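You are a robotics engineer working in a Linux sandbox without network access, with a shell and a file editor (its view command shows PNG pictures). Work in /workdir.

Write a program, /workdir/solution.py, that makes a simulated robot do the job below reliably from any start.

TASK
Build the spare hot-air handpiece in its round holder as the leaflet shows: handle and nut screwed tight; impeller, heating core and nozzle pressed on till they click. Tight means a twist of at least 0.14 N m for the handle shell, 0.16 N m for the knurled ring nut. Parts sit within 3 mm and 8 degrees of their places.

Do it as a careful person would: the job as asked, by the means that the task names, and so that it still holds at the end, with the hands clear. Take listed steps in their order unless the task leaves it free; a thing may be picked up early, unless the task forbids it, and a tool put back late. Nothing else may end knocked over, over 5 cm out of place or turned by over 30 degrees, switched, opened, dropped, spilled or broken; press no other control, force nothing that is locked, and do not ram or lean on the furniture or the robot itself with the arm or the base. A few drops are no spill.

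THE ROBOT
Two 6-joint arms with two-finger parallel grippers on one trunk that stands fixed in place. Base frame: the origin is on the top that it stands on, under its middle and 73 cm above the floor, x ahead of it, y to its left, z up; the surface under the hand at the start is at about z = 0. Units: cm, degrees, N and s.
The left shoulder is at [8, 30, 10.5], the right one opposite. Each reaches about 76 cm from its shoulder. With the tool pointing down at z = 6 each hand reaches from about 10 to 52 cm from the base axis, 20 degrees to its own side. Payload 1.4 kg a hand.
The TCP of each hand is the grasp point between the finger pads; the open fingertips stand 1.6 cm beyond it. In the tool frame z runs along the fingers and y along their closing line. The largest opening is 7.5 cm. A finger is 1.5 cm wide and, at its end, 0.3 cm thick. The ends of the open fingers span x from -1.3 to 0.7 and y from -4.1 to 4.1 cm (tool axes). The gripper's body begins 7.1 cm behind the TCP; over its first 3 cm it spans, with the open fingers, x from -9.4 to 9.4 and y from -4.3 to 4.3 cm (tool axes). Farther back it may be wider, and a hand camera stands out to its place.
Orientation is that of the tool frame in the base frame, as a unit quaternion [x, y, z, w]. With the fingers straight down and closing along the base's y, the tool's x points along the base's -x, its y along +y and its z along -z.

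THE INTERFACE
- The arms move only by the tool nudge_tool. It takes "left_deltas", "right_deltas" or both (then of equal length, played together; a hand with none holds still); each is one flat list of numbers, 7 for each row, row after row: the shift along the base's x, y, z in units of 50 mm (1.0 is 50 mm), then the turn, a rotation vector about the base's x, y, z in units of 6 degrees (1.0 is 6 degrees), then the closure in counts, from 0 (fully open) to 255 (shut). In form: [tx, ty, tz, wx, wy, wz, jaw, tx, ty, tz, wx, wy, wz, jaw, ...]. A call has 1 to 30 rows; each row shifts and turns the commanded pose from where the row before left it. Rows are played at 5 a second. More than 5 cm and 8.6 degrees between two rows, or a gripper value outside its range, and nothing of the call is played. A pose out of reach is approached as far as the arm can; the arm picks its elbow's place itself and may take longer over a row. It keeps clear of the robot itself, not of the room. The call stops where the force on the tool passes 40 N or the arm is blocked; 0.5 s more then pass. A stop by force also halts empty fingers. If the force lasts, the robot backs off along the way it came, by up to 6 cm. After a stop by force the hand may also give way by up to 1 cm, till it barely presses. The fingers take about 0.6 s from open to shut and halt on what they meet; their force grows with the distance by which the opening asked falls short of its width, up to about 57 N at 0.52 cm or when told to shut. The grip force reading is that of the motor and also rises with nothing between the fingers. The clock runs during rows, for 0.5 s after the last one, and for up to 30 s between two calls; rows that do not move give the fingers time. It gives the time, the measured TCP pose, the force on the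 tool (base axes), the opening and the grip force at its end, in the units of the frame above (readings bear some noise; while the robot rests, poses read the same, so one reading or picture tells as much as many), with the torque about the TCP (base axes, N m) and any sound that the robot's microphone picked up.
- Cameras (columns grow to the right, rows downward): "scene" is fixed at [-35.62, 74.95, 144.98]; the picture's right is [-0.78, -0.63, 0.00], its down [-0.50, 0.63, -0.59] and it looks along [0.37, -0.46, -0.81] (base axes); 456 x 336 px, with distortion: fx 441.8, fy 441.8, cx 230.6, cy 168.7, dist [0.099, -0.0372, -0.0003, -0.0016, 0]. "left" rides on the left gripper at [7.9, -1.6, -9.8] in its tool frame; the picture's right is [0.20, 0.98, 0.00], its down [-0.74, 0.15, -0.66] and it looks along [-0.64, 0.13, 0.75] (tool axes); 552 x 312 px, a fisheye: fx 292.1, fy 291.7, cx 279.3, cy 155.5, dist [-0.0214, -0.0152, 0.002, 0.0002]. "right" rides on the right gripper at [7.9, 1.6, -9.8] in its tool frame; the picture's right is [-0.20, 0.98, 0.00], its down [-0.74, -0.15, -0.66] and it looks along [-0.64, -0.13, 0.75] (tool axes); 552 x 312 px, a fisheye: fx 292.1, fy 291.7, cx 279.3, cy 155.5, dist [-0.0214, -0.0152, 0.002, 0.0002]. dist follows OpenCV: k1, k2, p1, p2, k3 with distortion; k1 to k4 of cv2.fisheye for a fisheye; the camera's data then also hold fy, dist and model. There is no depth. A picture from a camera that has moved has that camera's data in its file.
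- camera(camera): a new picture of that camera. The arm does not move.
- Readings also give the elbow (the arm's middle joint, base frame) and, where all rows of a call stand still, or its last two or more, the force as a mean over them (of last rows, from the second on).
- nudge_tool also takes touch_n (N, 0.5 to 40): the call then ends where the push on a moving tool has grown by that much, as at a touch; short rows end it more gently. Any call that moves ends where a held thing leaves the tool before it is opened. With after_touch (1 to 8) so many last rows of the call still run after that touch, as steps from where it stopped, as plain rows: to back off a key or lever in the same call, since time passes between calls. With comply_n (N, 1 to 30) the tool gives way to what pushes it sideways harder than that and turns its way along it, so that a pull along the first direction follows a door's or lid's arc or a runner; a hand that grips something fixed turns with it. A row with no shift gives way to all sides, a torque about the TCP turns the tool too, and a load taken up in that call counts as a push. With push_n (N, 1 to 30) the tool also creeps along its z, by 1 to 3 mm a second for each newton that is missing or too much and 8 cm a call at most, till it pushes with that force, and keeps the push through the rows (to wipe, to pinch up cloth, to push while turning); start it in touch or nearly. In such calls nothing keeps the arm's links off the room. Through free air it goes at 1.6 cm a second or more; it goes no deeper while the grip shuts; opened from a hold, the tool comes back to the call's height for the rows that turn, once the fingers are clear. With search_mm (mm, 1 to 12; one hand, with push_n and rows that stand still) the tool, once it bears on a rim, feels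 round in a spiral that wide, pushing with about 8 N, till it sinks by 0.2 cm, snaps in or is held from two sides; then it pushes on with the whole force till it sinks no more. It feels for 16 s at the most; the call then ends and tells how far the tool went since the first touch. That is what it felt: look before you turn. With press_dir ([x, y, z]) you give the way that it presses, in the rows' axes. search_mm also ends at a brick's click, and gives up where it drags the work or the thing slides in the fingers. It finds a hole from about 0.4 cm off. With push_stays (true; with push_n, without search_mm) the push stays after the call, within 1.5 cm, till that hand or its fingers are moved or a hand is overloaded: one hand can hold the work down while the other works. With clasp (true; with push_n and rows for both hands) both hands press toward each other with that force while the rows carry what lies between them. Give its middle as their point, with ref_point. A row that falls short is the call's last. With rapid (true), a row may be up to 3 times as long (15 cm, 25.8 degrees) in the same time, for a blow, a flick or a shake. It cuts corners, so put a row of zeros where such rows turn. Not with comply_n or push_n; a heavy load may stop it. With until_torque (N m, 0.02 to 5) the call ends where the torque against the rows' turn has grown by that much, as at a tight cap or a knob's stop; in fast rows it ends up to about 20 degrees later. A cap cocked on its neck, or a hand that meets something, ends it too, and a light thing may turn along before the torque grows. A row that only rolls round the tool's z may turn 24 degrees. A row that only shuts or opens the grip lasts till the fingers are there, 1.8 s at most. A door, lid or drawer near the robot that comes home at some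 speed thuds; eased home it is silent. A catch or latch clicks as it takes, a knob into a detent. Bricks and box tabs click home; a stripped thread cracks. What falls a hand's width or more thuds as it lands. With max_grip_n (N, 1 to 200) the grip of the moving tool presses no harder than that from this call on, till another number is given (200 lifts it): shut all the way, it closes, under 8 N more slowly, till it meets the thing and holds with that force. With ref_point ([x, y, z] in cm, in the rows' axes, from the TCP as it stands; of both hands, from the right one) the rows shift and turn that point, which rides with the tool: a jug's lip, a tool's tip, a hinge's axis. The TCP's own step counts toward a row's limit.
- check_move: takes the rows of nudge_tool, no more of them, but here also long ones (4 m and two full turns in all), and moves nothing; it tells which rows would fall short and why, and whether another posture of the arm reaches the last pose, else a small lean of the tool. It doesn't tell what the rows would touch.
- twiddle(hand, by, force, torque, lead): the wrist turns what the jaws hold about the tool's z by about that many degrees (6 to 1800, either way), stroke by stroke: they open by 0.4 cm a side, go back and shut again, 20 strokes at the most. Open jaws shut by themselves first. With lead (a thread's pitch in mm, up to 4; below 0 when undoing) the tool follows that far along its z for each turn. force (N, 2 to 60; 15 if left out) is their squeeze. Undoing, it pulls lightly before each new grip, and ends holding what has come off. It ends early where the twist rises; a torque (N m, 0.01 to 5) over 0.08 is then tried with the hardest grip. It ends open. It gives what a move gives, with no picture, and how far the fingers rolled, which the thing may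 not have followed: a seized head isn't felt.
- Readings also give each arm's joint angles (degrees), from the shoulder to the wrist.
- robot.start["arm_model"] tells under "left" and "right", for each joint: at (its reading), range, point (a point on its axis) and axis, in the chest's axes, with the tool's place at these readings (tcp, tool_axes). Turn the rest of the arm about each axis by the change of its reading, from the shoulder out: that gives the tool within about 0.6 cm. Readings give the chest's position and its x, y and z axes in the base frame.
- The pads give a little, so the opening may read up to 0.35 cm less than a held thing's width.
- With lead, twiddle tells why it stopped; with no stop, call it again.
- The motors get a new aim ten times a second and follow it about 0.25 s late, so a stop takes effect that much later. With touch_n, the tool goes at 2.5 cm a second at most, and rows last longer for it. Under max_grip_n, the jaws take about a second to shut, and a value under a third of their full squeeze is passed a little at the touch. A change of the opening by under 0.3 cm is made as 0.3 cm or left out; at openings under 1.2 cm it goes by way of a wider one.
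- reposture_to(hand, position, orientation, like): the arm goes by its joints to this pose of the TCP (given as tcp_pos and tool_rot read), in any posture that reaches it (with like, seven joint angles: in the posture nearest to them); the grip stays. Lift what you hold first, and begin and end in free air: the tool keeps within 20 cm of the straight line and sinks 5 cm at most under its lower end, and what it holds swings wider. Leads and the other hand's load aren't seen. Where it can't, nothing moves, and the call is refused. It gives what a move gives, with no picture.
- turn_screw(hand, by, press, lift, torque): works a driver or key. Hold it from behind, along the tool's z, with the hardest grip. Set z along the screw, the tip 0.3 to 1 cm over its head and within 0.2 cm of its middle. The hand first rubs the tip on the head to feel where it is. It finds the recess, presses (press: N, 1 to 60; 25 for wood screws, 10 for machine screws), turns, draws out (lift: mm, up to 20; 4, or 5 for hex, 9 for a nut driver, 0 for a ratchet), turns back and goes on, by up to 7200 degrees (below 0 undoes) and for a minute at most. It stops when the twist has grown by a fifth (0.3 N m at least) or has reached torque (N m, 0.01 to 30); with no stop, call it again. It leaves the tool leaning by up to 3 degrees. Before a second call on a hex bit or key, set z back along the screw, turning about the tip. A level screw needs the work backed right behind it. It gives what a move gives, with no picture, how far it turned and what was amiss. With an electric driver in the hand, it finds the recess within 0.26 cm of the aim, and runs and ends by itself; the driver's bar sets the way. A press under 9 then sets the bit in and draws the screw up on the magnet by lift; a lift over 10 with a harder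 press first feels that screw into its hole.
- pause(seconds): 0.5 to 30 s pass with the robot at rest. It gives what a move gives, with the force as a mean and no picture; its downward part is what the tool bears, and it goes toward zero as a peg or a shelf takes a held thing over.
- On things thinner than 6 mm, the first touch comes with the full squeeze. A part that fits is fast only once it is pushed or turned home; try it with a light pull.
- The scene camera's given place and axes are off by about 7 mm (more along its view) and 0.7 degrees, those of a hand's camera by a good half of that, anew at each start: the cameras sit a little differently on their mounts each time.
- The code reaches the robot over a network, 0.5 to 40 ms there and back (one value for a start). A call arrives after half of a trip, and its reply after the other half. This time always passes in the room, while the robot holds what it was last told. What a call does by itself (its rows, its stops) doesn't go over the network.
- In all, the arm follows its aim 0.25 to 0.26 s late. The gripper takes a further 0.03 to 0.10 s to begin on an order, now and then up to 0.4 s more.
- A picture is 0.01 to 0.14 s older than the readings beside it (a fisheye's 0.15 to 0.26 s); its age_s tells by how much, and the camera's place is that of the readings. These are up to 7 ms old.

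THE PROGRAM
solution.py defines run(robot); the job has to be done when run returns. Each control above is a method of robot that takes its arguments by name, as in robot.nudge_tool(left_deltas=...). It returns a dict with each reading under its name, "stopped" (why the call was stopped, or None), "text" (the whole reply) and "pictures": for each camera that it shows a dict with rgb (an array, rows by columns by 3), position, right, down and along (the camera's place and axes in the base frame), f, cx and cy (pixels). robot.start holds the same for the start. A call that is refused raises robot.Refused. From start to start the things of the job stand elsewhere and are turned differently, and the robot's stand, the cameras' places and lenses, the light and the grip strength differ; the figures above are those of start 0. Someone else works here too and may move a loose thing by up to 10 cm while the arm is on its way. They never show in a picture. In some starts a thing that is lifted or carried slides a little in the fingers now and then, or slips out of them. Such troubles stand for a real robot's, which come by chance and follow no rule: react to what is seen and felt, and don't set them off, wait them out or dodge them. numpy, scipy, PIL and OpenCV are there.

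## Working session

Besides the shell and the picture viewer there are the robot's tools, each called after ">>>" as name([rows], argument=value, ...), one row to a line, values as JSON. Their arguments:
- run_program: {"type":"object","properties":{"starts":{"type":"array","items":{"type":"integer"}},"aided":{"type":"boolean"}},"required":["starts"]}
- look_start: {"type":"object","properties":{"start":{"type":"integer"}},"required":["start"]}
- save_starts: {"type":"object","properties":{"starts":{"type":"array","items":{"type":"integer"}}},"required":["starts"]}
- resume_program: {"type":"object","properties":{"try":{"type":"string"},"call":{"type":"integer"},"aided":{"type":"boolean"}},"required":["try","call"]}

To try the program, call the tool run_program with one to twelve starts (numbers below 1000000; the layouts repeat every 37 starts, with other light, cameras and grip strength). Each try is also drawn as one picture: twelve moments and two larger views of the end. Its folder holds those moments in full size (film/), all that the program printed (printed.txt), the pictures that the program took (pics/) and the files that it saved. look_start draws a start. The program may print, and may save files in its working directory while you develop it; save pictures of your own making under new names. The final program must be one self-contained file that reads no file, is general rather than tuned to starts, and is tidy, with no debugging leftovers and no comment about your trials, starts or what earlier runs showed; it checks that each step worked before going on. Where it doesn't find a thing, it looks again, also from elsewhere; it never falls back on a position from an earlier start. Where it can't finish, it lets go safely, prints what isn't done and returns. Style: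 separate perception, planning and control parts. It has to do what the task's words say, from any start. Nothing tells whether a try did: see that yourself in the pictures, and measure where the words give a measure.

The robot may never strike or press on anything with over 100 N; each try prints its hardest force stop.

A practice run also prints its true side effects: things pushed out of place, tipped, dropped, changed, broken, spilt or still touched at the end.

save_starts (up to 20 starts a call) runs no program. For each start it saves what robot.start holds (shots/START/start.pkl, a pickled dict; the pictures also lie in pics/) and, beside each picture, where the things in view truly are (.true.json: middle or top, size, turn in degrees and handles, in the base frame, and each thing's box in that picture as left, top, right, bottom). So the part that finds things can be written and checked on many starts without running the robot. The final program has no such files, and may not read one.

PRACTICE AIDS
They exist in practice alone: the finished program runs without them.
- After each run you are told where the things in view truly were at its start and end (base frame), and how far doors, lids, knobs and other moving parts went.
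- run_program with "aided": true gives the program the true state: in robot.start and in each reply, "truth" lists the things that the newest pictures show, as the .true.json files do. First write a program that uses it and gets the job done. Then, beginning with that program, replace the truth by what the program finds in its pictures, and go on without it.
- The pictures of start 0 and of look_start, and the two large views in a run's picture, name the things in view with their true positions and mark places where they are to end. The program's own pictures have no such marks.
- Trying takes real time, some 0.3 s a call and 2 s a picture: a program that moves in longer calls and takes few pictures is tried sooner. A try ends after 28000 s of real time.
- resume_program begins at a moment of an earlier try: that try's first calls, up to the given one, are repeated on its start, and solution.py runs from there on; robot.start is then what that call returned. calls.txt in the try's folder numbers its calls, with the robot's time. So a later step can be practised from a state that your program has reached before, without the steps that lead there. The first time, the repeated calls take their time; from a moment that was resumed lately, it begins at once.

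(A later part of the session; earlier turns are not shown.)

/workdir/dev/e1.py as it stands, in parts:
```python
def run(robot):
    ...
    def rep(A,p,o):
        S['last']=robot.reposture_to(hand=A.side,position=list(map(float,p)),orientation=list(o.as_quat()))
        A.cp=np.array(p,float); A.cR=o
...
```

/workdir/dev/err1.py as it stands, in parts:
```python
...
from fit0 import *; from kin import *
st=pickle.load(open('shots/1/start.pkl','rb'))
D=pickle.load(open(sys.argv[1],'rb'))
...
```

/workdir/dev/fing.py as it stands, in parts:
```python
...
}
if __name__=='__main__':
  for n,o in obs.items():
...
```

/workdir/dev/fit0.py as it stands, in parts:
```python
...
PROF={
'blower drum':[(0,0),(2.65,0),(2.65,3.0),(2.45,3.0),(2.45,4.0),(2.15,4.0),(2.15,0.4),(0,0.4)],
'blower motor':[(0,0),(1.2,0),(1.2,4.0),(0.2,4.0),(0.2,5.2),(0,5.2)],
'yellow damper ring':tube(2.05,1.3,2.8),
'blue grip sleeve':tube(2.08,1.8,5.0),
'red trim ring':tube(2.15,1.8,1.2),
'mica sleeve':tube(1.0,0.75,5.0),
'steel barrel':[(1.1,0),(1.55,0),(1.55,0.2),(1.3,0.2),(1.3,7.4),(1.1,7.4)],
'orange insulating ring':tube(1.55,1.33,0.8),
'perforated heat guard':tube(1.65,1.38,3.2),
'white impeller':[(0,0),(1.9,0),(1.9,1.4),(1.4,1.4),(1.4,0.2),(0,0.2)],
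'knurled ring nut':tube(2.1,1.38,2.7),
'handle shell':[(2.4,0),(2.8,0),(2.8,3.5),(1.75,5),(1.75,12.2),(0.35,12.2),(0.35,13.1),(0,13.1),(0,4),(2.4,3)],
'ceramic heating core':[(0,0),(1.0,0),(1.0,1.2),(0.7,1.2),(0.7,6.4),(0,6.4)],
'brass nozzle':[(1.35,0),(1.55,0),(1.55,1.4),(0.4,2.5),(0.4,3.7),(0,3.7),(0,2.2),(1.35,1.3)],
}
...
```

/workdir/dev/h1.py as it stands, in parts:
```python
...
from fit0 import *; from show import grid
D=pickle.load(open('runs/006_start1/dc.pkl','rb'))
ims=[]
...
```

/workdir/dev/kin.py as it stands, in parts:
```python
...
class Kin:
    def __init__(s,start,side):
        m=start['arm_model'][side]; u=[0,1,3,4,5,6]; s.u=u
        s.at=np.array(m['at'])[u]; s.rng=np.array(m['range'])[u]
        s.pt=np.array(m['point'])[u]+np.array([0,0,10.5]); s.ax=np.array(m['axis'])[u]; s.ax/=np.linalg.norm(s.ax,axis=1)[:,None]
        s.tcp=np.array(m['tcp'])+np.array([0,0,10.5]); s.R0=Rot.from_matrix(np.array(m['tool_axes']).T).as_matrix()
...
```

View /workdir/view/m.png

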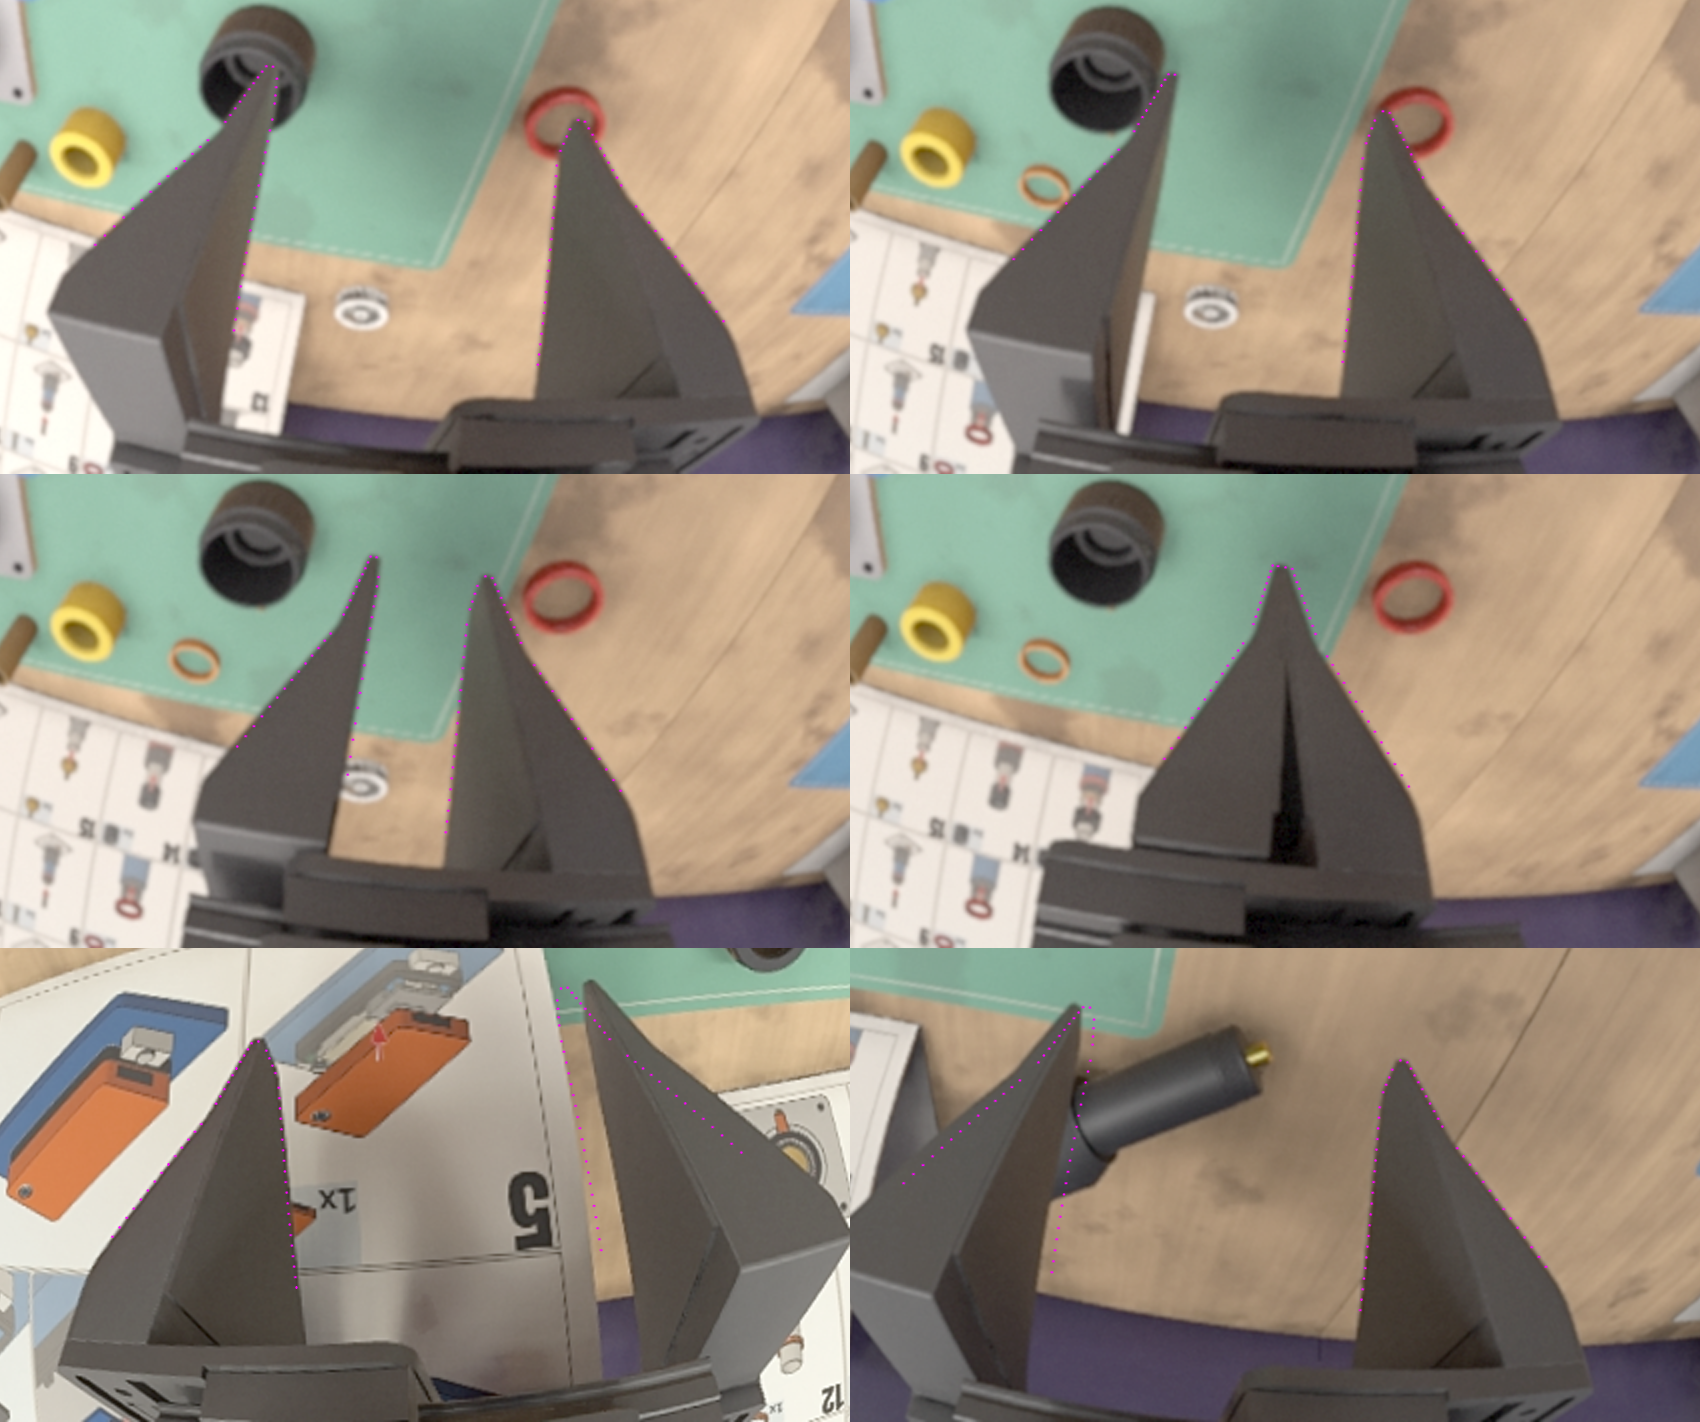

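```bash
cd /workdir; mkdir -p src; cat > src/a_geometry.py <<'E'
"""Builds the spare hot-air handpiece in its holder, step by step as the leaflet shows.

The file has four parts: geometry (the robot and the parts), perception, planning and control.
Lengths are in cm, angles in radians unless a name says otherwise, poses are 4 x 4 matrices in the base frame.
"""
import itertools

import cv2
import numpy as np
from scipy.optimize import least_squares
from scipy.spatial import ConvexHull
from scipy.spatial.transform import Rotation

# ======================================================================================================================
# Geometry: poses, the arms, the hands and the parts
# ======================================================================================================================

DEG = np.pi / 180
EX, EY, EZ = np.eye(3)
SIDES = ("left", "right")


def unit(v):
    return v / (np.linalg.norm(v, axis=-1, keepdims=True) + 1e-12)


def wrap(angle):
    return (angle + np.pi) % (2 * np.pi) - np.pi


def heading(angle):
    return np.stack([np.cos(angle), np.sin(angle), np.zeros_like(angle, dtype=float)], -1)


def azimuth(v):
    return np.arctan2(v[..., 1], v[..., 0])


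def turn(rotvec):
    return Rotation.from_rotvec(rotvec).as_matrix()


def rotvec_of(matrix):
    return Rotation.from_matrix(matrix).as_rotvec()


def about(axis, angle):
    """Rotation matrices about a base axis (0, 1 or 2), for one angle or many."""
    i, j = (axis + 1) % 3, (axis + 2) % 3
    m = np.zeros(np.shape(angle) + (3, 3))
    m[..., axis, axis] = 1
    m[..., i, i] = m[..., j, j] = np.cos(angle)
    m[..., j, i] = np.sin(angle)
    m[..., i, j] = -m[..., j, i]
    return m


def make_pose(position=(0, 0, 0), rotation=np.eye(3)):
    position, rotation = np.asarray(position, float), np.asarray(rotation, float)
    pose = np.zeros(np.broadcast_shapes(position.shape[:-1], rotation.shape[:-2]) + (4, 4))
    pose[..., :3, :3], pose[..., :3, 3], pose[..., 3, 3] = rotation, position, 1
    return pose


def inverse(pose):
    back = np.swapaxes(pose[..., :3, :3], -1, -2)
    return make_pose(-(back @ pose[..., :3, 3:])[..., 0], back)


def to_world(pose, points):
    return points @ np.swapaxes(pose[..., :3, :3], -1, -2) + pose[..., None, :3, 3]


def to_local(pose, points):
    return (points - pose[:3, 3]) @ pose[:3, :3]


def shifted(pose, shift):
    return make_pose(pose[..., :3, 3] + shift, pose[..., :3, :3])


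def nudged(pose, twist):
    """The pose shifted by twist[:3] and turned about its own origin by twist[3:], both in base axes."""
    return make_pose(pose[:3, 3] + twist[:3], turn(twist[3:]) @ pose[:3, :3])


def twist_between(a, b):
    return np.r_[b[:3, 3] - a[:3, 3], rotvec_of(b[:3, :3] @ a[:3, :3].T)]


def swing(a, b):
    """The smallest rotation that takes the unit vector a to b."""
    axis = np.cross(a, b)
    if np.linalg.norm(axis) < 1e-9:
        return np.eye(3) if a @ b > 0 else turn(np.pi * unit(np.cross(a, [0.3, 0.9, 0.1])))
    return turn(unit(axis) * np.arctan2(np.linalg.norm(axis), a @ b))


def angle_between(a, b):
    return np.arccos(np.clip(unit(a) @ unit(b), -1, 1))


TOOL_DOWN = np.diag([-1.0, 1.0, -1.0])


class Chain:
    """One arm as its motors see it: a base turn, three parallel pitch joints, a sideways tilt and a roll."""

    USED = [0, 1, 3, 4, 5, 6]
    ZERO_DEG = np.array([0, 0, 90, 90, 90, 0.0])
    AXES = np.array([EZ, EY, EY, EY, EX, EZ])

    def __init__(self, model, chest):
        points, axes = np.array(model["point"])[self.USED] + chest, unit(np.array(model["axis"])[self.USED])
        tcp = np.array(model["tcp"]) + chest
        for i, angle in enumerate((self.ZERO_DEG - np.array(model["at"])[self.USED]) * DEG):
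            r = turn(axes[i] * angle)
            points[i + 1:], axes[i + 1:] = (points[i + 1:] - points[i]) @ r.T + points[i], axes[i + 1:] @ r.T
            tcp = r @ (tcp - points[i]) + points[i]
        sign = np.sign((axes * self.AXES).sum(1))
        self.limits = np.sort(sign[:, None] * (np.array(model["range"])[self.USED] - self.ZERO_DEG[:, None]), 1) * DEG
        self.base = points[0] * [1, 1, 0]
        wrist = np.array([points[3, 0], 0, points[4, 2]])
        flat = [1, 0, 1]
        self.links = np.diff([self.base * flat, points[1] * flat, points[2] * flat, points[3] * flat, wrist, wrist,
                              tcp * flat], axis=0)

    def frames(self, q):
        """The frames that the six joints carry, and the tool's pose last; shape (..., 7, 4, 4)."""
        q = np.asarray(q)
        rotation, position, out = np.eye(3), self.base, []
        for i, axis in enumerate((2, 1, 1, 1, 0, 2)):
            rotation = rotation @ about(axis, q[..., i])
            out.append(make_pose(position, rotation))
            position = position + rotation @ self.links[i]
        return np.stack(out + [make_pose(position, rotation @ TOOL_DOWN)], -3)

    def tool(self, q):
        return self.frames(q)[..., 6, :, :]

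    def solve(self, pose):
        """Joint angles for tool poses; a pose beyond the arm's length gives a straight elbow."""
        rotation = pose[..., :3, :3] @ TOOL_DOWN
        wrist = pose[..., :3, 3] - rotation @ self.links[5] - self.base
        q1 = azimuth(wrist)
        m = about(2, -q1) @ rotation
        pitch = np.arctan2(m[..., 0, 2], m[..., 2, 2])
        q5, q6 = np.arcsin(np.clip(-m[..., 1, 2], -1, 1)), np.arctan2(m[..., 1, 0], m[..., 1, 1])
        x = np.hypot(wrist[..., 0], wrist[..., 1]) - self.links[0, 0] - self.links[3, 2] * np.sin(pitch)
        z = wrist[..., 2] - self.links[0, 2] - self.links[3, 2] * np.cos(pitch)
        upper, fore = np.linalg.norm(self.links[1:3], axis=1)
        lean_upper, lean_fore = np.arctan2(self.links[1:3, 0], self.links[1:3, 2])
        bend = np.arccos(np.clip((x * x + z * z - upper ** 2 - fore ** 2) / (2 * upper * fore), -1, 1))
        q2 = np.arctan2(x, z) - np.arctan2(fore * np.sin(bend), upper + fore * np.cos(bend)) - lean_upper
        q3 = bend + lean_upper - lean_fore
        return np.stack([q1, q2, q3, wrap(pitch - q2 - q3), q5, q6], -1)

    def room(self, q):
        """How far the joint nearest to an end of its range is from it; a nearly straight elbow counts as an end."""
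        low = np.maximum(self.limits[:, 0], [-np.inf, -np.inf, -62 * DEG, -np.inf, -np.inf, -np.inf])
        return np.minimum(q - low, self.limits[:, 1] - q).min(-1)


def box_corners(x, y, z):
    return np.array(list(itertools.product(x, y, z)), float)


class Hull:
    """A convex piece of the hand: its faces hide things, points on its skin are checked for collisions."""

    def __init__(self, corners, spacing):
        self.corners = np.array(corners, float)
        hull = ConvexHull(self.corners)
        self.planes = np.unique(hull.equations.round(5), axis=0)
        skin = []
        for triangle in self.corners[hull.simplices]:
            n = int(np.ceil(np.linalg.norm(triangle - np.roll(triangle, 1, 0), axis=1).max() / (spacing / 2)))
            weights = np.array([(i, j, n - i - j) for i in range(n + 1) for j in range(n + 1 - i)]) / n
            skin.extend(weights @ triangle)
        kept = self.corners
        for point in skin:
            if np.linalg.norm(kept - point, axis=1).min() > spacing * 0.8:
                kept = np.vstack([kept, point])
        self.skin = kept

    def hides(self, eye, points, margin):
        """Whether the straight lines from the eye to the points pass through the hull, grown by margin."""
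        at_eye = self.planes[:, :3] @ eye + self.planes[:, 3] - margin
        rate = (points - eye) @ self.planes[:, :3].T
        cross = -at_eye / np.where(np.abs(rate) < 1e-9, 1e-9, rate)
        return np.where(rate < 0, cross, 0).max(1) < np.minimum(np.where(rate >= 0, cross, 1).min(1), 1)


# A finger in tool axes, with y counted outward from its pad.
FINGER_TIP = Hull([(0.58, 0, 1.58), (-0.67, 0, 1.55), (0.62, 0.24, 1.6), (-0.67, 0.24, 1.55), (0.58, 0.1, -1),
                   (0.6, 0.72, -1), (-2.85, 0.1, -1), (-2.85, 0.72, -1)], 0.5)
FINGER_ROOT = Hull([(0.58, 0.1, -1), (0.6, 0.72, -1), (-2.85, 0.1, -1), (-2.85, 0.72, -1), (0.7, 2.25, -4.9),
                    (-6.3, 2.25, -4.9), (0.7, 2.5, -7.2), (0.6, 0.3, -7.2), (-8.6, 0.3, -7.2), (-8.6, 2.5, -7.2)], 1.3)
FINGER_EDGES = {"outer": [((0.66, 0.21, 1.6), (0.6, 0.715, -1.0)), ((0.6, 0.715, -1.0), (0.68, 2.23, -4.9))],
                "far": [((-0.67, -0.025, 1.51), (-5.17, 0.19, -3.7)), ((0.54, -0.03, 1.55), (-0.67, -0.025, 1.51))],
                "near": [((0.54, -0.03, 1.55), (0.515, 0.3, -5.3))]}
HAND_BODY = Hull(box_corners((-9.4, 0.9), (-4.6, 4.6), (-6.6, -10)), 2.0)
HAND_WRIST = Hull([(3.1 * np.cos(a) - 4.4, 3.1 * np.sin(a), z) for a in np.arange(8) * np.pi / 4 for z in (-9, -20)], 2.5)
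CAMERA_HEAD = {side: Hull(box_corners((6.6, 9.8), (y - 1.9, y + 1.9), (-8.6, -12.6)), 1.8)
               for side, y in zip(SIDES, (-1.6, 1.6))}
CAMERA_STALK = Hull(box_corners((-2, 8), (-1, 1), (-10.6, -12.6)), 2.0)
CAMERA_MOUNT = {side: make_pose((7.865, -1.643 * s, -9.813), Rotation.from_matrix(
    [[0.203 * s, -0.7387, -0.6428], [0.9792, 0.1528 * s, 0.1336 * s], [-0.0005 * s, -0.6565, 0.7543]]).as_matrix())
    for side, s in zip(SIDES, (1, -1))}
OPEN_GAP = 7.5


def finger_frames(gap):
    """From a finger's own axes to the tool's; the second finger is the mirror image of the first."""
    return [make_pose((0, s * gap / 2, 0), np.diag([1, s, 1])) for s in (1, -1)]


class Shape:
    """A solid of revolution about z, from one or more profiles of (radius, height) corners.

    marks are further edges, as (points, tangents), on parts that are not quite round.
    """

    CELL = 0.02

    def __init__(self, *profiles, marks=None):
        self.profiles, self.marks = [np.array(p, float) for p in profiles], marks
        corners = np.vstack(self.profiles)
        self.radius, self.height = corners.max(0)
        self.middle = EZ * self.height / 2
        solid = np.zeros((int(self.height / self.CELL) + 12, int(self.radius / self.CELL) + 8), np.uint8)
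        for profile in self.profiles:
            cv2.fillPoly(solid, [np.round((profile / self.CELL + (0, 5)) * 16).astype(np.int32)], 1, shift=4)
        self.solid = cv2.erode(solid, np.ones((3, 3), np.uint8), borderValue=1).astype(bool)

    def hides(self, eye, points):
        """Whether the solid lies between the eye and the points (all in its own frame)."""
        ray = unit(eye - points)
        a = (ray[:, :2] ** 2).sum(1) + 1e-9
        b = (points[:, :2] * ray[:, :2]).sum(1) / a
        root = np.sqrt(np.maximum(b * b - ((points[:, :2] ** 2).sum(1) - self.radius ** 2) / a, 0))
        ends = (np.array([0, self.height]) - points[:, 2:]) / (ray[:, 2:] + 1e-9)
        near = np.maximum(np.maximum(-b - root, ends.min(1)), 0.03)
        far = np.minimum(np.minimum(-b + root, ends.max(1)), np.linalg.norm(eye - points, axis=1))
        hidden = far > near
        steps = near[hidden, None] + (far - near)[hidden, None] * np.linspace(0, 1, 48) ** 1.3
        p = points[hidden, None] + steps[..., None] * ray[hidden, None]
        rows = np.clip(p[..., 2] / self.CELL + 5.5, 0, len(self.solid) - 1).astype(int)
        columns = np.minimum(np.hypot(p[..., 0], p[..., 1]) / self.CELL + 0.5, self.solid.shape[1] - 1).astype(int)
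        hidden[hidden] = self.solid[rows, columns].any(1)
        return hidden

    def outline(self, eye, step):
        """Points and tangents on the rims and side contours that the eye can see."""
        points, tangents = [], []
        for profile in self.profiles:
            for before, (r, h), after in zip(np.roll(profile, 1, 0), profile, np.roll(profile, -1, 0)):
                if r < 0.1:
                    continue
                dr, dh = after - (r, h)
                if (r - before[0]) * dh - (h - before[1]) * dr > -1e-9 or dh > 0.3:
                    count = max(8, int(2 * np.pi * r / step))
                    spokes = heading(np.arange(count) * 2 * np.pi / count)
                    points.append(r * spokes + h * EZ)
                    tangents.append(spokes @ about(2, np.pi / 2).T)
                cosine = (r + dr / dh * (eye[2] - h)) / (np.hypot(eye[0], eye[1]) + 1e-9) if dh > 0.3 else 1
                if abs(cosine) < 1:
                    count = max(2, int(dh / step))
                    share = (np.arange(count)[:, None] + 0.5) / count
                    for spoke in heading(azimuth(eye) + np.array([1, -1]) * np.arccos(cosine)):
                        points.append((r + share * dr) * spoke + (h + share * dh) * EZ)
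                        tangents.append(np.tile(unit(dr * spoke + dh * EZ), (count, 1)))
        if self.marks is not None:
            every = max(1, int(step / 0.2))
            points.append(self.marks[0][::every])
            tangents.append(self.marks[1][::every])
        points, tangents = np.vstack(points), np.vstack(tangents)
        seen = ~self.hides(eye, points)
        return points[seen], tangents[seen]

    def radius_at(self, low, high):
        """The largest radius between two heights."""
        rows = self.solid[max(int(low / self.CELL) + 5, 0):max(int(high / self.CELL) + 6, 1)]
        return (np.flatnonzero(rows.any(0)).max() + 1) * self.CELL if rows.any() else 0.0


def tube(outer, inner, height):
    return [(inner, 0), (outer, 0), (outer, height), (inner, height)]


PLATE_HALF, PLATE_TOP, BOLT_OFFSET, BOLT_RADIUS = 5.2, 0.8, 4.2, 0.42
BOLTS = box_corners((-BOLT_OFFSET, BOLT_OFFSET), (-BOLT_OFFSET, BOLT_OFFSET), (PLATE_TOP + 0.03,))


def holder_marks():
    """The edges of the holder's plate and of its four bolt heads."""
    along = np.arange(-4.2, 4.21, 0.2)[:, None]
    spokes, sides = heading(np.arange(15) * 2 * np.pi / 15), heading(np.arange(4) * np.pi / 2)
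    quarter = about(2, np.pi / 2)
    points = [PLATE_HALF * s + along * (quarter @ s) + PLATE_TOP * EZ for s in sides]
    tangents = [np.tile(quarter @ s, (len(along), 1)) for s in sides]
    return (np.vstack(points + [bolt + BOLT_RADIUS * spokes for bolt in BOLTS]),
            np.vstack(tangents + [spokes @ quarter.T] * 4))


PROFILES = {
    "holder": [(2.75, 0.8), (3.3, 0.8), (3.3, 2.5), (2.95, 2.5), (2.75, 2.3)],
    "drum": [(0, 0), (2.65, 0), (2.65, 3.0), (2.45, 3.0), (2.45, 4.0), (2.15, 4.0), (2.15, 0.4), (0, 0.4)],
    "motor": [(0, 0), (1.2, 0), (1.2, 4.0), (0.2, 4.0), (0.2, 5.2), (0, 5.2)],
    "damper": tube(2.05, 1.3, 2.8),
    "impeller": [(0, 0), (1.9, 0), (1.9, 1.4), (1.4, 1.4), (1.4, 0.2), (0, 0.2)],
    "handle": [(2.5, 0), (2.8, 0), (2.8, 3.5), (1.75, 5), (1.75, 12.2), (0.35, 12.2), (0.35, 13.1), (0, 13.1), (0, 4),
               (2.5, 3)],
    "sleeve": tube(2.08, 1.8, 5.0),
    "trim": tube(2.15, 1.8, 1.2),
    "core": [(0, 0), (1.0, 0), (1.0, 1.2), (0.7, 1.2), (0.7, 6.4), (0, 6.4)],
    "mica": tube(1.0, 0.75, 5.0),
    "barrel": [(1.1, 0), (1.55, 0), (1.55, 0.2), (1.3, 0.2), (1.3, 7.4), (1.1, 7.4)],
    "insulator": tube(1.55, 1.33, 0.8),
    "nut": tube(2.1, 1.38, 2.7),
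    "guard": tube(1.65, 1.38, 3.2),
    "nozzle": [(1.35, 0), (1.55, 0), (1.55, 1.4), (0.4, 2.5), (0.4, 3.7), (0, 3.7), (0, 2.2), (1.35, 1.3)],
}
SHAPES = {name: Shape(profile, marks=holder_marks() if name == "holder" else None) for name, profile in PROFILES.items()}
E
cat > src/b_perception.py <<'E'


# ======================================================================================================================
# Perception: pictures, the fit of outlines to their edges, and the arms' calibration
# ======================================================================================================================

class Calibration:
    """How an arm's true pose follows from its readings: joint offsets, a shift and tilt of its base, its camera's seat."""

    SPREAD = np.r_[np.full(6, 2.5 * DEG), np.full(3, 1.0), np.full(2, 0.7 * DEG), np.full(3, 0.3), np.full(3, 0.3 * DEG)]

    def __init__(self, chain, side):
        self.chain, self.side, self.values = chain, side, np.zeros(len(self.SPREAD))

    @property
    def footing(self):
        tilt = turn(np.r_[self.values[9:11], 0])
        return make_pose(self.chain.base - tilt @ self.chain.base + self.values[6:9], tilt)

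    @property
    def mount(self):
        return nudged(CAMERA_MOUNT[self.side], self.values[11:17])

    def frames(self, q):
        return self.footing @ self.chain.frames(q + self.values[:6])

    def tool(self, q):
        return self.frames(q)[..., 6, :, :]

    def solve(self, pose):
        """The joint readings at which the tool truly has this pose."""
        return self.chain.solve(inverse(self.footing) @ pose) - self.values[:6]

    def jacobian(self, q, point):
        """The twist about a point that rides with the camera, for a change of each of the values."""
        frames = self.frames(q)
        axes = np.vstack([np.einsum("ijk,ik->ij", frames[:6, :3, :3], Chain.AXES), np.eye(3)[:2]])
        pivots = np.vstack([frames[:6, :3, 3], frames[[0, 0], :3, 3]])
        jacobian = np.zeros((6, len(self.values)))
        jacobian[:, [0, 1, 2, 3, 4, 5, 9, 10]] = np.vstack([np.cross(axes, point - pivots).T, axes.T])
        jacobian[:3, 6:9] = np.eye(3)
        jacobian[:3, 11:14] = jacobian[3:, 14:17] = frames[6, :3, :3]
        return jacobian


class Body:
    """A thing with its estimated pose, the pose it was expected in, and how far off that may be (in base axes)."""

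    def __init__(self, name, pose, shape=None):
        self.name, self.shape, self.pose = name, shape or SHAPES[name], pose
        self.expected, self.stiffness = pose, np.eye(6)

    @property
    def axis(self):
        return self.pose[:3, 2]

    @property
    def foot(self):
        return self.pose[:3, 3]

    @property
    def middle(self):
        return self.foot + self.axis * self.shape.height / 2

    def expect(self, shift, tilt, spin=1e-3, axes=np.eye(3), pivot=None):
        """Sets the prior: the spreads of the shift of the pivot and of the tilt along these axes, and of the spin."""
        self.expected = self.pose
        lever = np.zeros(3) if pivot is None else pivot - self.foot
        rows = np.zeros((7, 6))
        rows[:3] = np.hstack([axes.T, np.cross(lever, axes.T)]) / np.reshape(shift, (-1, 1))
        rows[3:6, 3:] = axes.T @ (np.eye(3) - np.outer(self.axis, self.axis)) / np.reshape(tilt, (-1, 1))
        rows[6, 3:] = self.axis / spin
        self.stiffness = rows.T @ rows
        return self


class Picture:
    """A hand camera's picture, with the joint readings at that moment and the hands that may hide things in it."""

    PLAY = np.r_[np.full(3, 0.05), np.full(3, 0.12 * DEG)]

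    def __init__(self, data, calibration, gap, other_hand=None):
        self.calibration, self.gap, self.other_hand = calibration, gap, other_hand
        self.rgb = data["rgb"]
        self.smooth = cv2.GaussianBlur(self.rgb.astype(np.float32), (0, 0), 0.6)
        self.focal, self.centre = np.array([data["f"], data["fy"]]), np.array([data["cx"], data["cy"]])
        self.lens = np.r_[np.array(data["dist"])[::-1], 1]
        axes = Rotation.from_matrix(np.array([data["right"], data["down"], data["along"]]).T).as_matrix()
        self.q = calibration.chain.solve(make_pose(data["position"], axes) @ inverse(CAMERA_MOUNT[calibration.side]))
        self.play = np.zeros(6)
        self.refresh()

    def refresh(self):
        self.camera = nudged(self.calibration.tool(self.q) @ self.calibration.mount, self.play)
        self.tool = self.camera @ inverse(self.calibration.mount)
        self.eye = self.camera[:3, 3]

    def project(self, points, camera=None):
        p = to_local(self.camera if camera is None else camera, points)
        off_axis = np.hypot(p[..., 0], p[..., 1]) + 1e-9
        angle = np.minimum(np.arctan2(off_axis, p[..., 2]), 1.4)
        return p[..., :2] * (angle * np.polyval(self.lens, angle * angle) / off_axis)[..., None] * self.focal + self.centre

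    def rays(self, pixels):
        p = (pixels - self.centre) / self.focal
        bent = np.linalg.norm(p, axis=-1, keepdims=True) + 1e-9
        angle = bent
        for _ in range(6):
            angle = bent / np.polyval(self.lens, angle * angle)
        return np.concatenate([p / bent * np.sin(angle), np.cos(angle)], -1) @ self.camera[:3, :3].T

    def on_level(self, pixels, height):
        """Where the rays through these pixels meet a level plane."""
        rays = self.rays(pixels)
        return self.eye + rays * (height - self.eye[2]) / np.minimum(rays[..., 2:], -1e-3)

    def contains(self, pixels, border=3):
        size = np.array(self.rgb.shape[1::-1])
        inside = ((pixels > border) & (pixels < size - 1 - border)).all(-1)
        return inside & (np.linalg.norm(pixels - self.centre, axis=-1) < 1.0 * self.focal[0])

    def hidden_by_hands(self, points):
        hidden = hand_hides(self.tool, self.gap, self.eye, points, 0.08)
        if self.other_hand is not None:
            calibration, q, gap = self.other_hand
            hidden |= hand_hides(calibration.tool(q), gap, self.eye, points, 0.15, calibration.side)
        return hidden

    def sample(self, pixels, image=None):
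        grid = np.atleast_3d(pixels if pixels.ndim == 3 else pixels[None]).astype(np.float32)
        values = cv2.remap(self.smooth if image is None else image, grid, None, cv2.INTER_LINEAR,
                           borderMode=cv2.BORDER_REPLICATE)
        return values if pixels.ndim == 3 else values[0]

    def edge_profile(self, pixels, normals, reach):
        """Steps along the normals and the contrast across them there; contrast along them counts against it."""
        steps = np.arange(-reach - 0.5, reach + 0.75, 0.5)
        along = normals[:, ::-1] * (-1, 1)
        left, middle, right = (self.sample((pixels + k * along)[:, None] + steps[:, None] * normals[:, None])
                               for k in (-1, 0, 1))
        mean = (left + middle + right) / 3
        across = np.linalg.norm(mean[:, 2:] - mean[:, :-2], axis=2)
        lengthwise = np.linalg.norm(left - right, axis=2)[:, 1:-1] / 2
        scale = np.sqrt(mean[:, 1:-1].mean(2) + 25) / 2.2
        return steps[1:-1], across, np.maximum(across - lengthwise, 0) / scale

    def match(self, pixels, normals, width):
        """For each outline point, the distance to the likeliest edge along its normal, and that edge's worth (0 to 1)."""
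        steps, across, contrast = self.edge_profile(pixels, normals, max(np.ceil(2 * width), 2))
        peak = (across[:, 1:-1] >= across[:, :-2]) & (across[:, 1:-1] > across[:, 2:])
        score = peak * (contrast / (contrast + 1.5))[:, 1:-1] * np.exp(-0.5 * (steps[1:-1] / width) ** 2)
        i, k = np.arange(len(pixels)), score.argmax(1) + 1
        a, b, c = across[i, k - 1], across[i, k], across[i, k + 1]
        distance = steps[k] + 0.5 * np.clip(0.5 * (a - c) / np.minimum(a - 2 * b + c, -1e-6), -0.5, 0.5)
        return distance, (score.max(1) > 0.01) * contrast[i, k] ** 2 / (contrast[i, k] ** 2 + 1)


def hand_hides(tool, gap, eye, points, margin, whole_side=None):
    """Whether a hand stands between the eye and the points; with a side, its wrist and camera count too."""
    pieces = [(hull, tool @ frame, grow) for frame in finger_frames(gap)
              for hull, grow in ((FINGER_TIP, margin), (FINGER_ROOT, margin + 0.08))] + [(HAND_BODY, tool, margin + 0.2)]
    if whole_side:
        pieces += [(hull, tool, margin) for hull in (HAND_WRIST, CAMERA_STALK, CAMERA_HEAD[whole_side])]
    hidden = np.zeros(len(points), bool)
    for hull, pose, grow in pieces:
        hidden |= hull.hides(to_local(pose, eye), to_local(pose, points), grow)
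    return hidden


class Outline:
    """The points of a body's outline that a picture should show."""

    def __init__(self, picture, body, others=()):
        self.picture, self.body = picture, body
        distance = np.linalg.norm(body.middle - picture.eye)
        reach = np.hypot(max(body.shape.radius, 7 * (body.shape.marks is not None)), body.shape.height / 2) / distance
        self.points = self.tangents = np.zeros((0, 3))
        self.count = self.possible = 0
        if not picture.contains(picture.project(body.middle), -reach * 330) and reach < 0.3:
            if angle_between(body.middle - picture.eye, picture.camera[:3, 2]) > 1.0 + reach:
                return
        local, tangents = body.shape.outline(to_local(body.pose, picture.eye), max(0.2, distance / 75))
        points = to_world(body.pose, local)
        seen = picture.contains(picture.project(points))
        seen[seen] = ~picture.hidden_by_hands(points[seen])
        for other in others:
            span = reach + np.hypot(other.shape.radius, other.shape.height / 2) / np.linalg.norm(other.middle - picture.eye)
            if other is not body and seen.any() and angle_between(other.middle - picture.eye, body.middle - picture.eye) < span:
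                seen[seen] = ~other.shape.hides(to_local(other.pose, picture.eye), to_local(other.pose, points[seen]))
        self.points, self.tangents, self.count, self.possible = local[seen], tangents[seen], seen.sum(), len(seen)

    def place(self, pose=None):
        """The points in the base frame, their pixels, and the outline's normals in the picture."""
        pose = self.body.pose if pose is None else pose
        points = to_world(pose, self.points)
        pixels = self.picture.project(points)
        along = unit(self.picture.project(points + 0.01 * self.tangents @ pose[:3, :3].T) - pixels)
        return points, pixels, along[:, ::-1] * (-1, 1)

    def support(self):
        """The share of the outline that lies on edges."""
        distance, worth = self.picture.match(*self.place()[1:], 1.0)
        return float(np.mean(worth * np.exp(-(distance / 1.2) ** 2)))


def outlines_of(pictures, bodies, others=()):
    found = (Outline(picture, body, list(bodies) + list(others)) for picture in pictures for body in bodies)
    return [outline for outline in found if outline.count >= 8]


def slopes(picture, points, pixels, normals, camera=None):
    """How far each outline point moves along its normal (pixels) for a shift of one cm along each axis."""
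    return np.stack([((picture.project(points + 1e-3 * e, camera) - pixels) * normals).sum(1) for e in np.eye(3)], 1) * 1e3


def finger_outline(gap, eye):
    """Points and tangents, in tool axes, on the edges of the fingers that stand out against the background."""
    points, tangents = [], []
    for frame in finger_frames(gap):
        inward = -to_local(frame, eye)[1]
        kinds = ["outer"] + ["far"] * bool(inward > 0.6) + ["near"] * bool(inward < -0.3)
        for a, b in (np.array(edge) for kind in kinds for edge in FINGER_EDGES[kind]):
            share = np.linspace(0.1, 0.85, int(np.linalg.norm(b - a) * 3) + 1)[:, None]
            points.append(to_world(frame, a + share * (b - a)))
            tangents.append(np.tile(frame[:3, :3] @ unit(b - a), (len(share), 1)))
    return np.vstack(points), np.vstack(tangents)


class Normal:
    """The normal equations of one least-squares step, over blocks of unknowns that belong to objects."""

    def __init__(self, blocks):
        self.slots, size = {}, 0
        for owner, length in blocks:
            self.slots[id(owner)], size = np.arange(size, size + length), size + length
        self.matrix, self.vector = np.zeros((size, size)), np.zeros(size)

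    def add(self, terms, residual, weight):
        terms = [(self.slots[id(owner)], jacobian) for owner, jacobian in terms if id(owner) in self.slots]
        if terms:
            slots, jacobian = np.concatenate([t[0] for t in terms]), np.hstack([t[1] for t in terms])
            weighted = jacobian.T @ weight if weight.ndim == 2 else jacobian.T * weight
            self.matrix[np.ix_(slots, slots)] += weighted @ jacobian
            self.vector[slots] += weighted @ residual

    def solve(self):
        step = np.linalg.solve(self.matrix, self.vector)
        return lambda owner: step[self.slots[id(owner)]]

    def covariance(self, owner):
        slots = self.slots[id(owner)]
        return np.linalg.inv(self.matrix)[np.ix_(slots, slots)]


def edge_weight(distance, worth, width):
    """The weight of an edge point; neighbours along an outline share much of their error."""
    return worth / (1 + (distance / (0.6 * width)) ** 2) / (0.7 * width) ** 2


def adjust(pictures, free, fixed=(), widths=(3, 2, 1.5, 1, 1), calibrate=False, play=1.0, others=()):
    """Moves the free bodies, the cameras within their play and, if asked, the calibrations until outlines lie on edges."""
    calibrations = list({id(p.calibration): p.calibration for p in pictures}.values()) if calibrate else []
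    bodies, normal, outlines = list(free) + list(fixed), None, []
    for n, width in enumerate(widths):
        if n % 2 == 0:
            outlines = outlines_of(pictures, bodies, others)
        normal = Normal([(c, len(c.values)) for c in calibrations] + [(x, 6) for x in list(free) + list(pictures) * (play > 0)])
        for outline in outlines:
            picture, body = outline.picture, outline.body
            points, pixels, normals = outline.place()
            distance, worth = picture.match(pixels, normals, width)
            slope = slopes(picture, points, pixels, normals)
            by_camera = -np.hstack([slope, np.cross(points - picture.eye, slope)])
            terms = [(body, np.hstack([slope, np.cross(points - body.foot, slope)])), (picture, by_camera)]
            if calibrate:
                terms.append((picture.calibration, by_camera @ picture.calibration.jacobian(picture.q, picture.eye)))
            normal.add(terms, distance, edge_weight(distance, worth, width))
        for picture in pictures if calibrate else ():
            add_finger_edges(normal, picture, min(width, 2), 3 / len(pictures))
        apply_step(normal, pictures, free, calibrations, play)
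    return normal


def add_finger_edges(normal, picture, width, share):
    mount = picture.calibration.mount
    points, tangents = finger_outline(picture.gap, mount[:3, 3])
    pixels = picture.project(points, mount)
    normals = unit(picture.project(points + 0.01 * tangents, mount) - pixels)[:, ::-1] * (-1, 1)
    distance, worth = picture.match(pixels, normals, width)
    slope = slopes(picture, points, pixels, normals, mount)
    jacobian = np.hstack([np.zeros((len(points), 11)), -slope, -np.cross(points - mount[:3, 3], slope)])
    normal.add([(picture.calibration, jacobian)], distance, share * edge_weight(distance, worth, width))


def apply_step(normal, pictures, free, calibrations, play):
    """Adds the priors to the normal equations, solves them and moves everything by the result."""
    for calibration in calibrations:
        normal.add([(calibration, np.eye(len(calibration.values)))], -calibration.values, calibration.SPREAD ** -2.0)
    for picture in pictures if play else ():
        normal.add([(picture, np.eye(6))], -picture.play, (play * Picture.PLAY) ** -2.0)
    for body in free:
        normal.add([(body, np.eye(6))], twist_between(body.pose, body.expected), body.stiffness)
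    step = normal.solve()
    for calibration in calibrations:
        calibration.values = calibration.values + step(calibration)
    for picture in pictures:
        picture.play = picture.play + (step(picture) if play else 0)
        picture.refresh()
    for body in free:
        body.pose = nudged(body.pose, step(body))


def find_camera_seat(pictures):
    """A first value for the camera's seat on the hand: where the fingers' edges lie in all of these pictures."""
    calibration = pictures[0].calibration
    field = np.mean([edge_field(picture.smooth, 1.5) for picture in pictures], 0)
    nominal = CAMERA_MOUNT[calibration.side]
    points, tangents = finger_outline(pictures[0].gap, nominal[:3, 3])
    best = np.zeros(3)
    for span in (0.9, 0.15):
        shifts = best + box_corners(*[np.linspace(-span, span, 19)] * 3)
        pixels = pictures[0].project(points - shifts[:, None], nominal)
        along = unit(pictures[0].project(points - shifts[:, None] + 0.01 * tangents, nominal) - pixels)
        best = shifts[(pictures[0].sample(pixels, field) * double_angle(along[..., ::-1] * (-1, 1))).sum((1, 2)).argmax()]
    calibration.values[11:14] = best
    for picture in pictures:
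        picture.refresh()


def double_angle(normals):
    return np.stack([normals[..., 0] ** 2 - normals[..., 1] ** 2, 2 * normals[..., 0] * normals[..., 1]], -1)


def edge_field(image, blur):
    """Per pixel, the direction across the local edge as a doubled angle, with a length of 0 (flat) to 1 (a clear edge)."""
    gx, gy = cv2.Sobel(image, -1, 1, 0) / 8, cv2.Sobel(image, -1, 0, 1) / 8
    xx, xy, yy = (gx * gx).sum(2), (gx * gy).sum(2), (gy * gy).sum(2)
    field = np.dstack([xx - yy, 2 * xy]) / (xx + yy + 0.25 * (image.mean(2) + 25))[..., None]
    return cv2.GaussianBlur(field, (0, 0), blur) if blur else field
E
cat > dev/lib.py <<'E'
import glob, pickle, sys
for _f in sorted(glob.glob('/workdir/src/[a-e]_*.py')): exec(compile(open(_f).read(),_f,'exec'))
np.set_printoptions(precision=2,suppress=True,linewidth=200)
LONG={'drum':'blower drum','motor':'blower motor','damper':'yellow damper ring','impeller':'white impeller','handle':'handle shell','sleeve':'blue grip sleeve','trim':'red trim ring','core':'ceramic heating core','mica':'mica sleeve','barrel':'steel barrel','insulator':'orange insulating ring','nut':'knurled ring nut','guard':'perforated heat guard','nozzle':'brass nozzle'}
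SHORT={v:k for k,v in LONG.items()}
def truth_pose(t):
    y,ti=np.radians([t['yaw'],t['tilt']]); c=np.array(t['centre'],float)
    if t['tilt']<45: R=about(2,y-np.pi/2)
    else: R=about(2,y)@about(1,ti)
    if t['name']=='blower drum': c=c-R[:,0]
    return make_pose(c-R[:,2]*t['size'][2]/2,R)
def grid(ims,nc):
    h=max(i.shape[0] for i in ims); w=max(i.shape[1] for i in ims)
    ims=[np.pad(i,((0,h-i.shape[0]),(0,w-i.shape[1]),(0,0))) for i in ims]
    while len(ims)%nc: ims.append(np.zeros_like(ims[0]))
    return np.vstack([np.hstack(ims[i:i+nc]) for i in range(0,len(ims),nc)])
def draw(pic,bodies,sc=1.5,around=None,size=300,half=None,gamma=0.75,text=None,others=()):
    if around is None: M=np.array([[-sc,0,551*sc],[0,-sc,311*sc]]); wh=(int(552*sc),int(312*sc))
    else:
        uv=pic.project(around); sc=size/2/(half*292/np.linalg.norm(around-pic.eye)); M=np.array([[-sc,0,uv[0]*sc+size/2],[0,-sc,uv[1]*sc+size/2]]); wh=(size,size)
    im=cv2.warpAffine((255*(pic.rgb[...,::-1]/255.)**gamma).astype('u1'),M,wh,flags=cv2.INTER_CUBIC)
    for k,o in enumerate(outlines_of([pic],bodies,others)):
        col=(255,0,255) if o.body is bodies[0] else (255,255,0)
        for u in o.place()[1]: cv2.circle(im,tuple(((M[:,:2]@u+M[:,2])*16).astype(int)),12,col,-1,cv2.LINE_AA,4)
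    if text: cv2.putText(im,text,(3,14),0,0.5,(0,255,255),1)
    return im
E
cat > dev/ba1.py <<'E'
exec(open('/workdir/dev/lib.py').read())
import time
st=pickle.load(open('shots/1/start.pkl','rb'))
def load(f):
    D=pickle.load(open(f,'rb'))
    cal={s:Calibration(Chain(st['arm_model'][s],np.array([0,0,10.5])),s) for s in SIDES}
    pics=[Picture(d['pic'],cal[d['side']],d['gap']) for d in D]
    for s in SIDES:
        P=[(p,d) for p,d in zip(pics,D) if d['side']==s]
        find_camera_seat([p for p,_ in P]); seat=cal[s].values[11:14].copy()
        G=[(p,d) for p,d in P if d['qual'][1]>=3 and d['qual'][0]>0.6]
        def res(x):
            cal[s].values[:11]=x; r=[]
            for p,d in G:
                p.refresh(); t=twist_between(p.camera,make_pose(*d['cam'])); r.append(t*np.r_[[5]*3,[100]*3])
            return np.r_[np.ravel(r),x/Calibration.SPREAD[:11]]
        least_squares(res,np.zeros(11),loss='soft_l1'); [p.refresh() for p,_ in P]
    T={}
    for d in D: T.update({t['name']:t for t in d['truth']})
    B=[Body(SHORT[n],truth_pose(t)).expect([.04,.04,.01 if t['tilt']<45 else .05],(0.01 if t['tilt']<45 else 0.5)*DEG) for n,t in T.items() if n in SHORT]
    B.append(Body('holder',make_pose((33.05,3.95,0))).expect([1,1,.01],.01*DEG,3*DEG))
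    return D,cal,pics,B
if __name__=='__main__':
  for f in ('runs/006_start1/dc.pkl','runs/007_start38/dc.pkl'):
    D,cal,pics,B=load(f); t=time.time()
    adjust(pics,B,widths=(5,4,3,2,1.5,1,1,1),calibrate=True,play=2)
    print(time.time()-t)
    for s in SIDES:
        v=cal[s].values; print(s,v[:6]/DEG,v[6:9],v[9:11]/DEG,v[11:14],v[14:]/DEG)
        pl=np.array([p.play for p,d in zip(pics,D) if d['side']==s]); print('  play',pl[:,:3].std(0)*10,pl[:,3:].std(0)/DEG)
    print(B[-1].foot,azimuth(B[-1].pose[:3,0])/DEG)
    pickle.dump(({s:cal[s].values for s in SIDES},[p.play for p in pics],[b.pose for b in B]),open(f.replace('dc.pkl','ba.pkl'),'wb'))
E
python3 dev/ba1.py
```

```text
4.706610441207886
left [ 0.03  0.45  0.23  2.69 -0.4  -2.78] [ 1.29  0.12 -0.21] [ 0.19 -0.77] [-0.15 -0.1   0.41] [-0.19  0.19 -0.13]
  play [0.76 0.73 0.47] [0.16 0.13 0.17]
right [ 0.9  -0.03  0.39 -0.6  -2.45 -0.19] [-0.04  0.1  -0.16] [-0.21 -0.93] [-0.53 -0.46  0.15] [ 0.02 -0.43  0.06]
  play [0.39 0.72 0.46] [0.13 0.1  0.12]
[33.01  3.99 -0.  ] 0.021506880458388236
5.766367435455322
left [-0.26  0.78  0.74  1.97 -0.2  -2.62] [ 1.34  0.04 -0.03] [-0.15 -0.93] [-0.57  0.32  0.44] [-0.14 -0.06 -0.09]
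  play [0.83 0.75 0.6 ] [0.21 0.16 0.16]
right [ 0.84  0.36  0.14 -0.62 -2.67 -0.17] [-0.09  0.18 -0.17] [-0.05 -0.99] [-0.52 -0.01  0.17] [ 0.16 -0.23  0.13]
  play [0.88 0.83 0.68] [0.15 0.23 0.15]
[33.    3.98 -0.01] 0.001562121702552895
```

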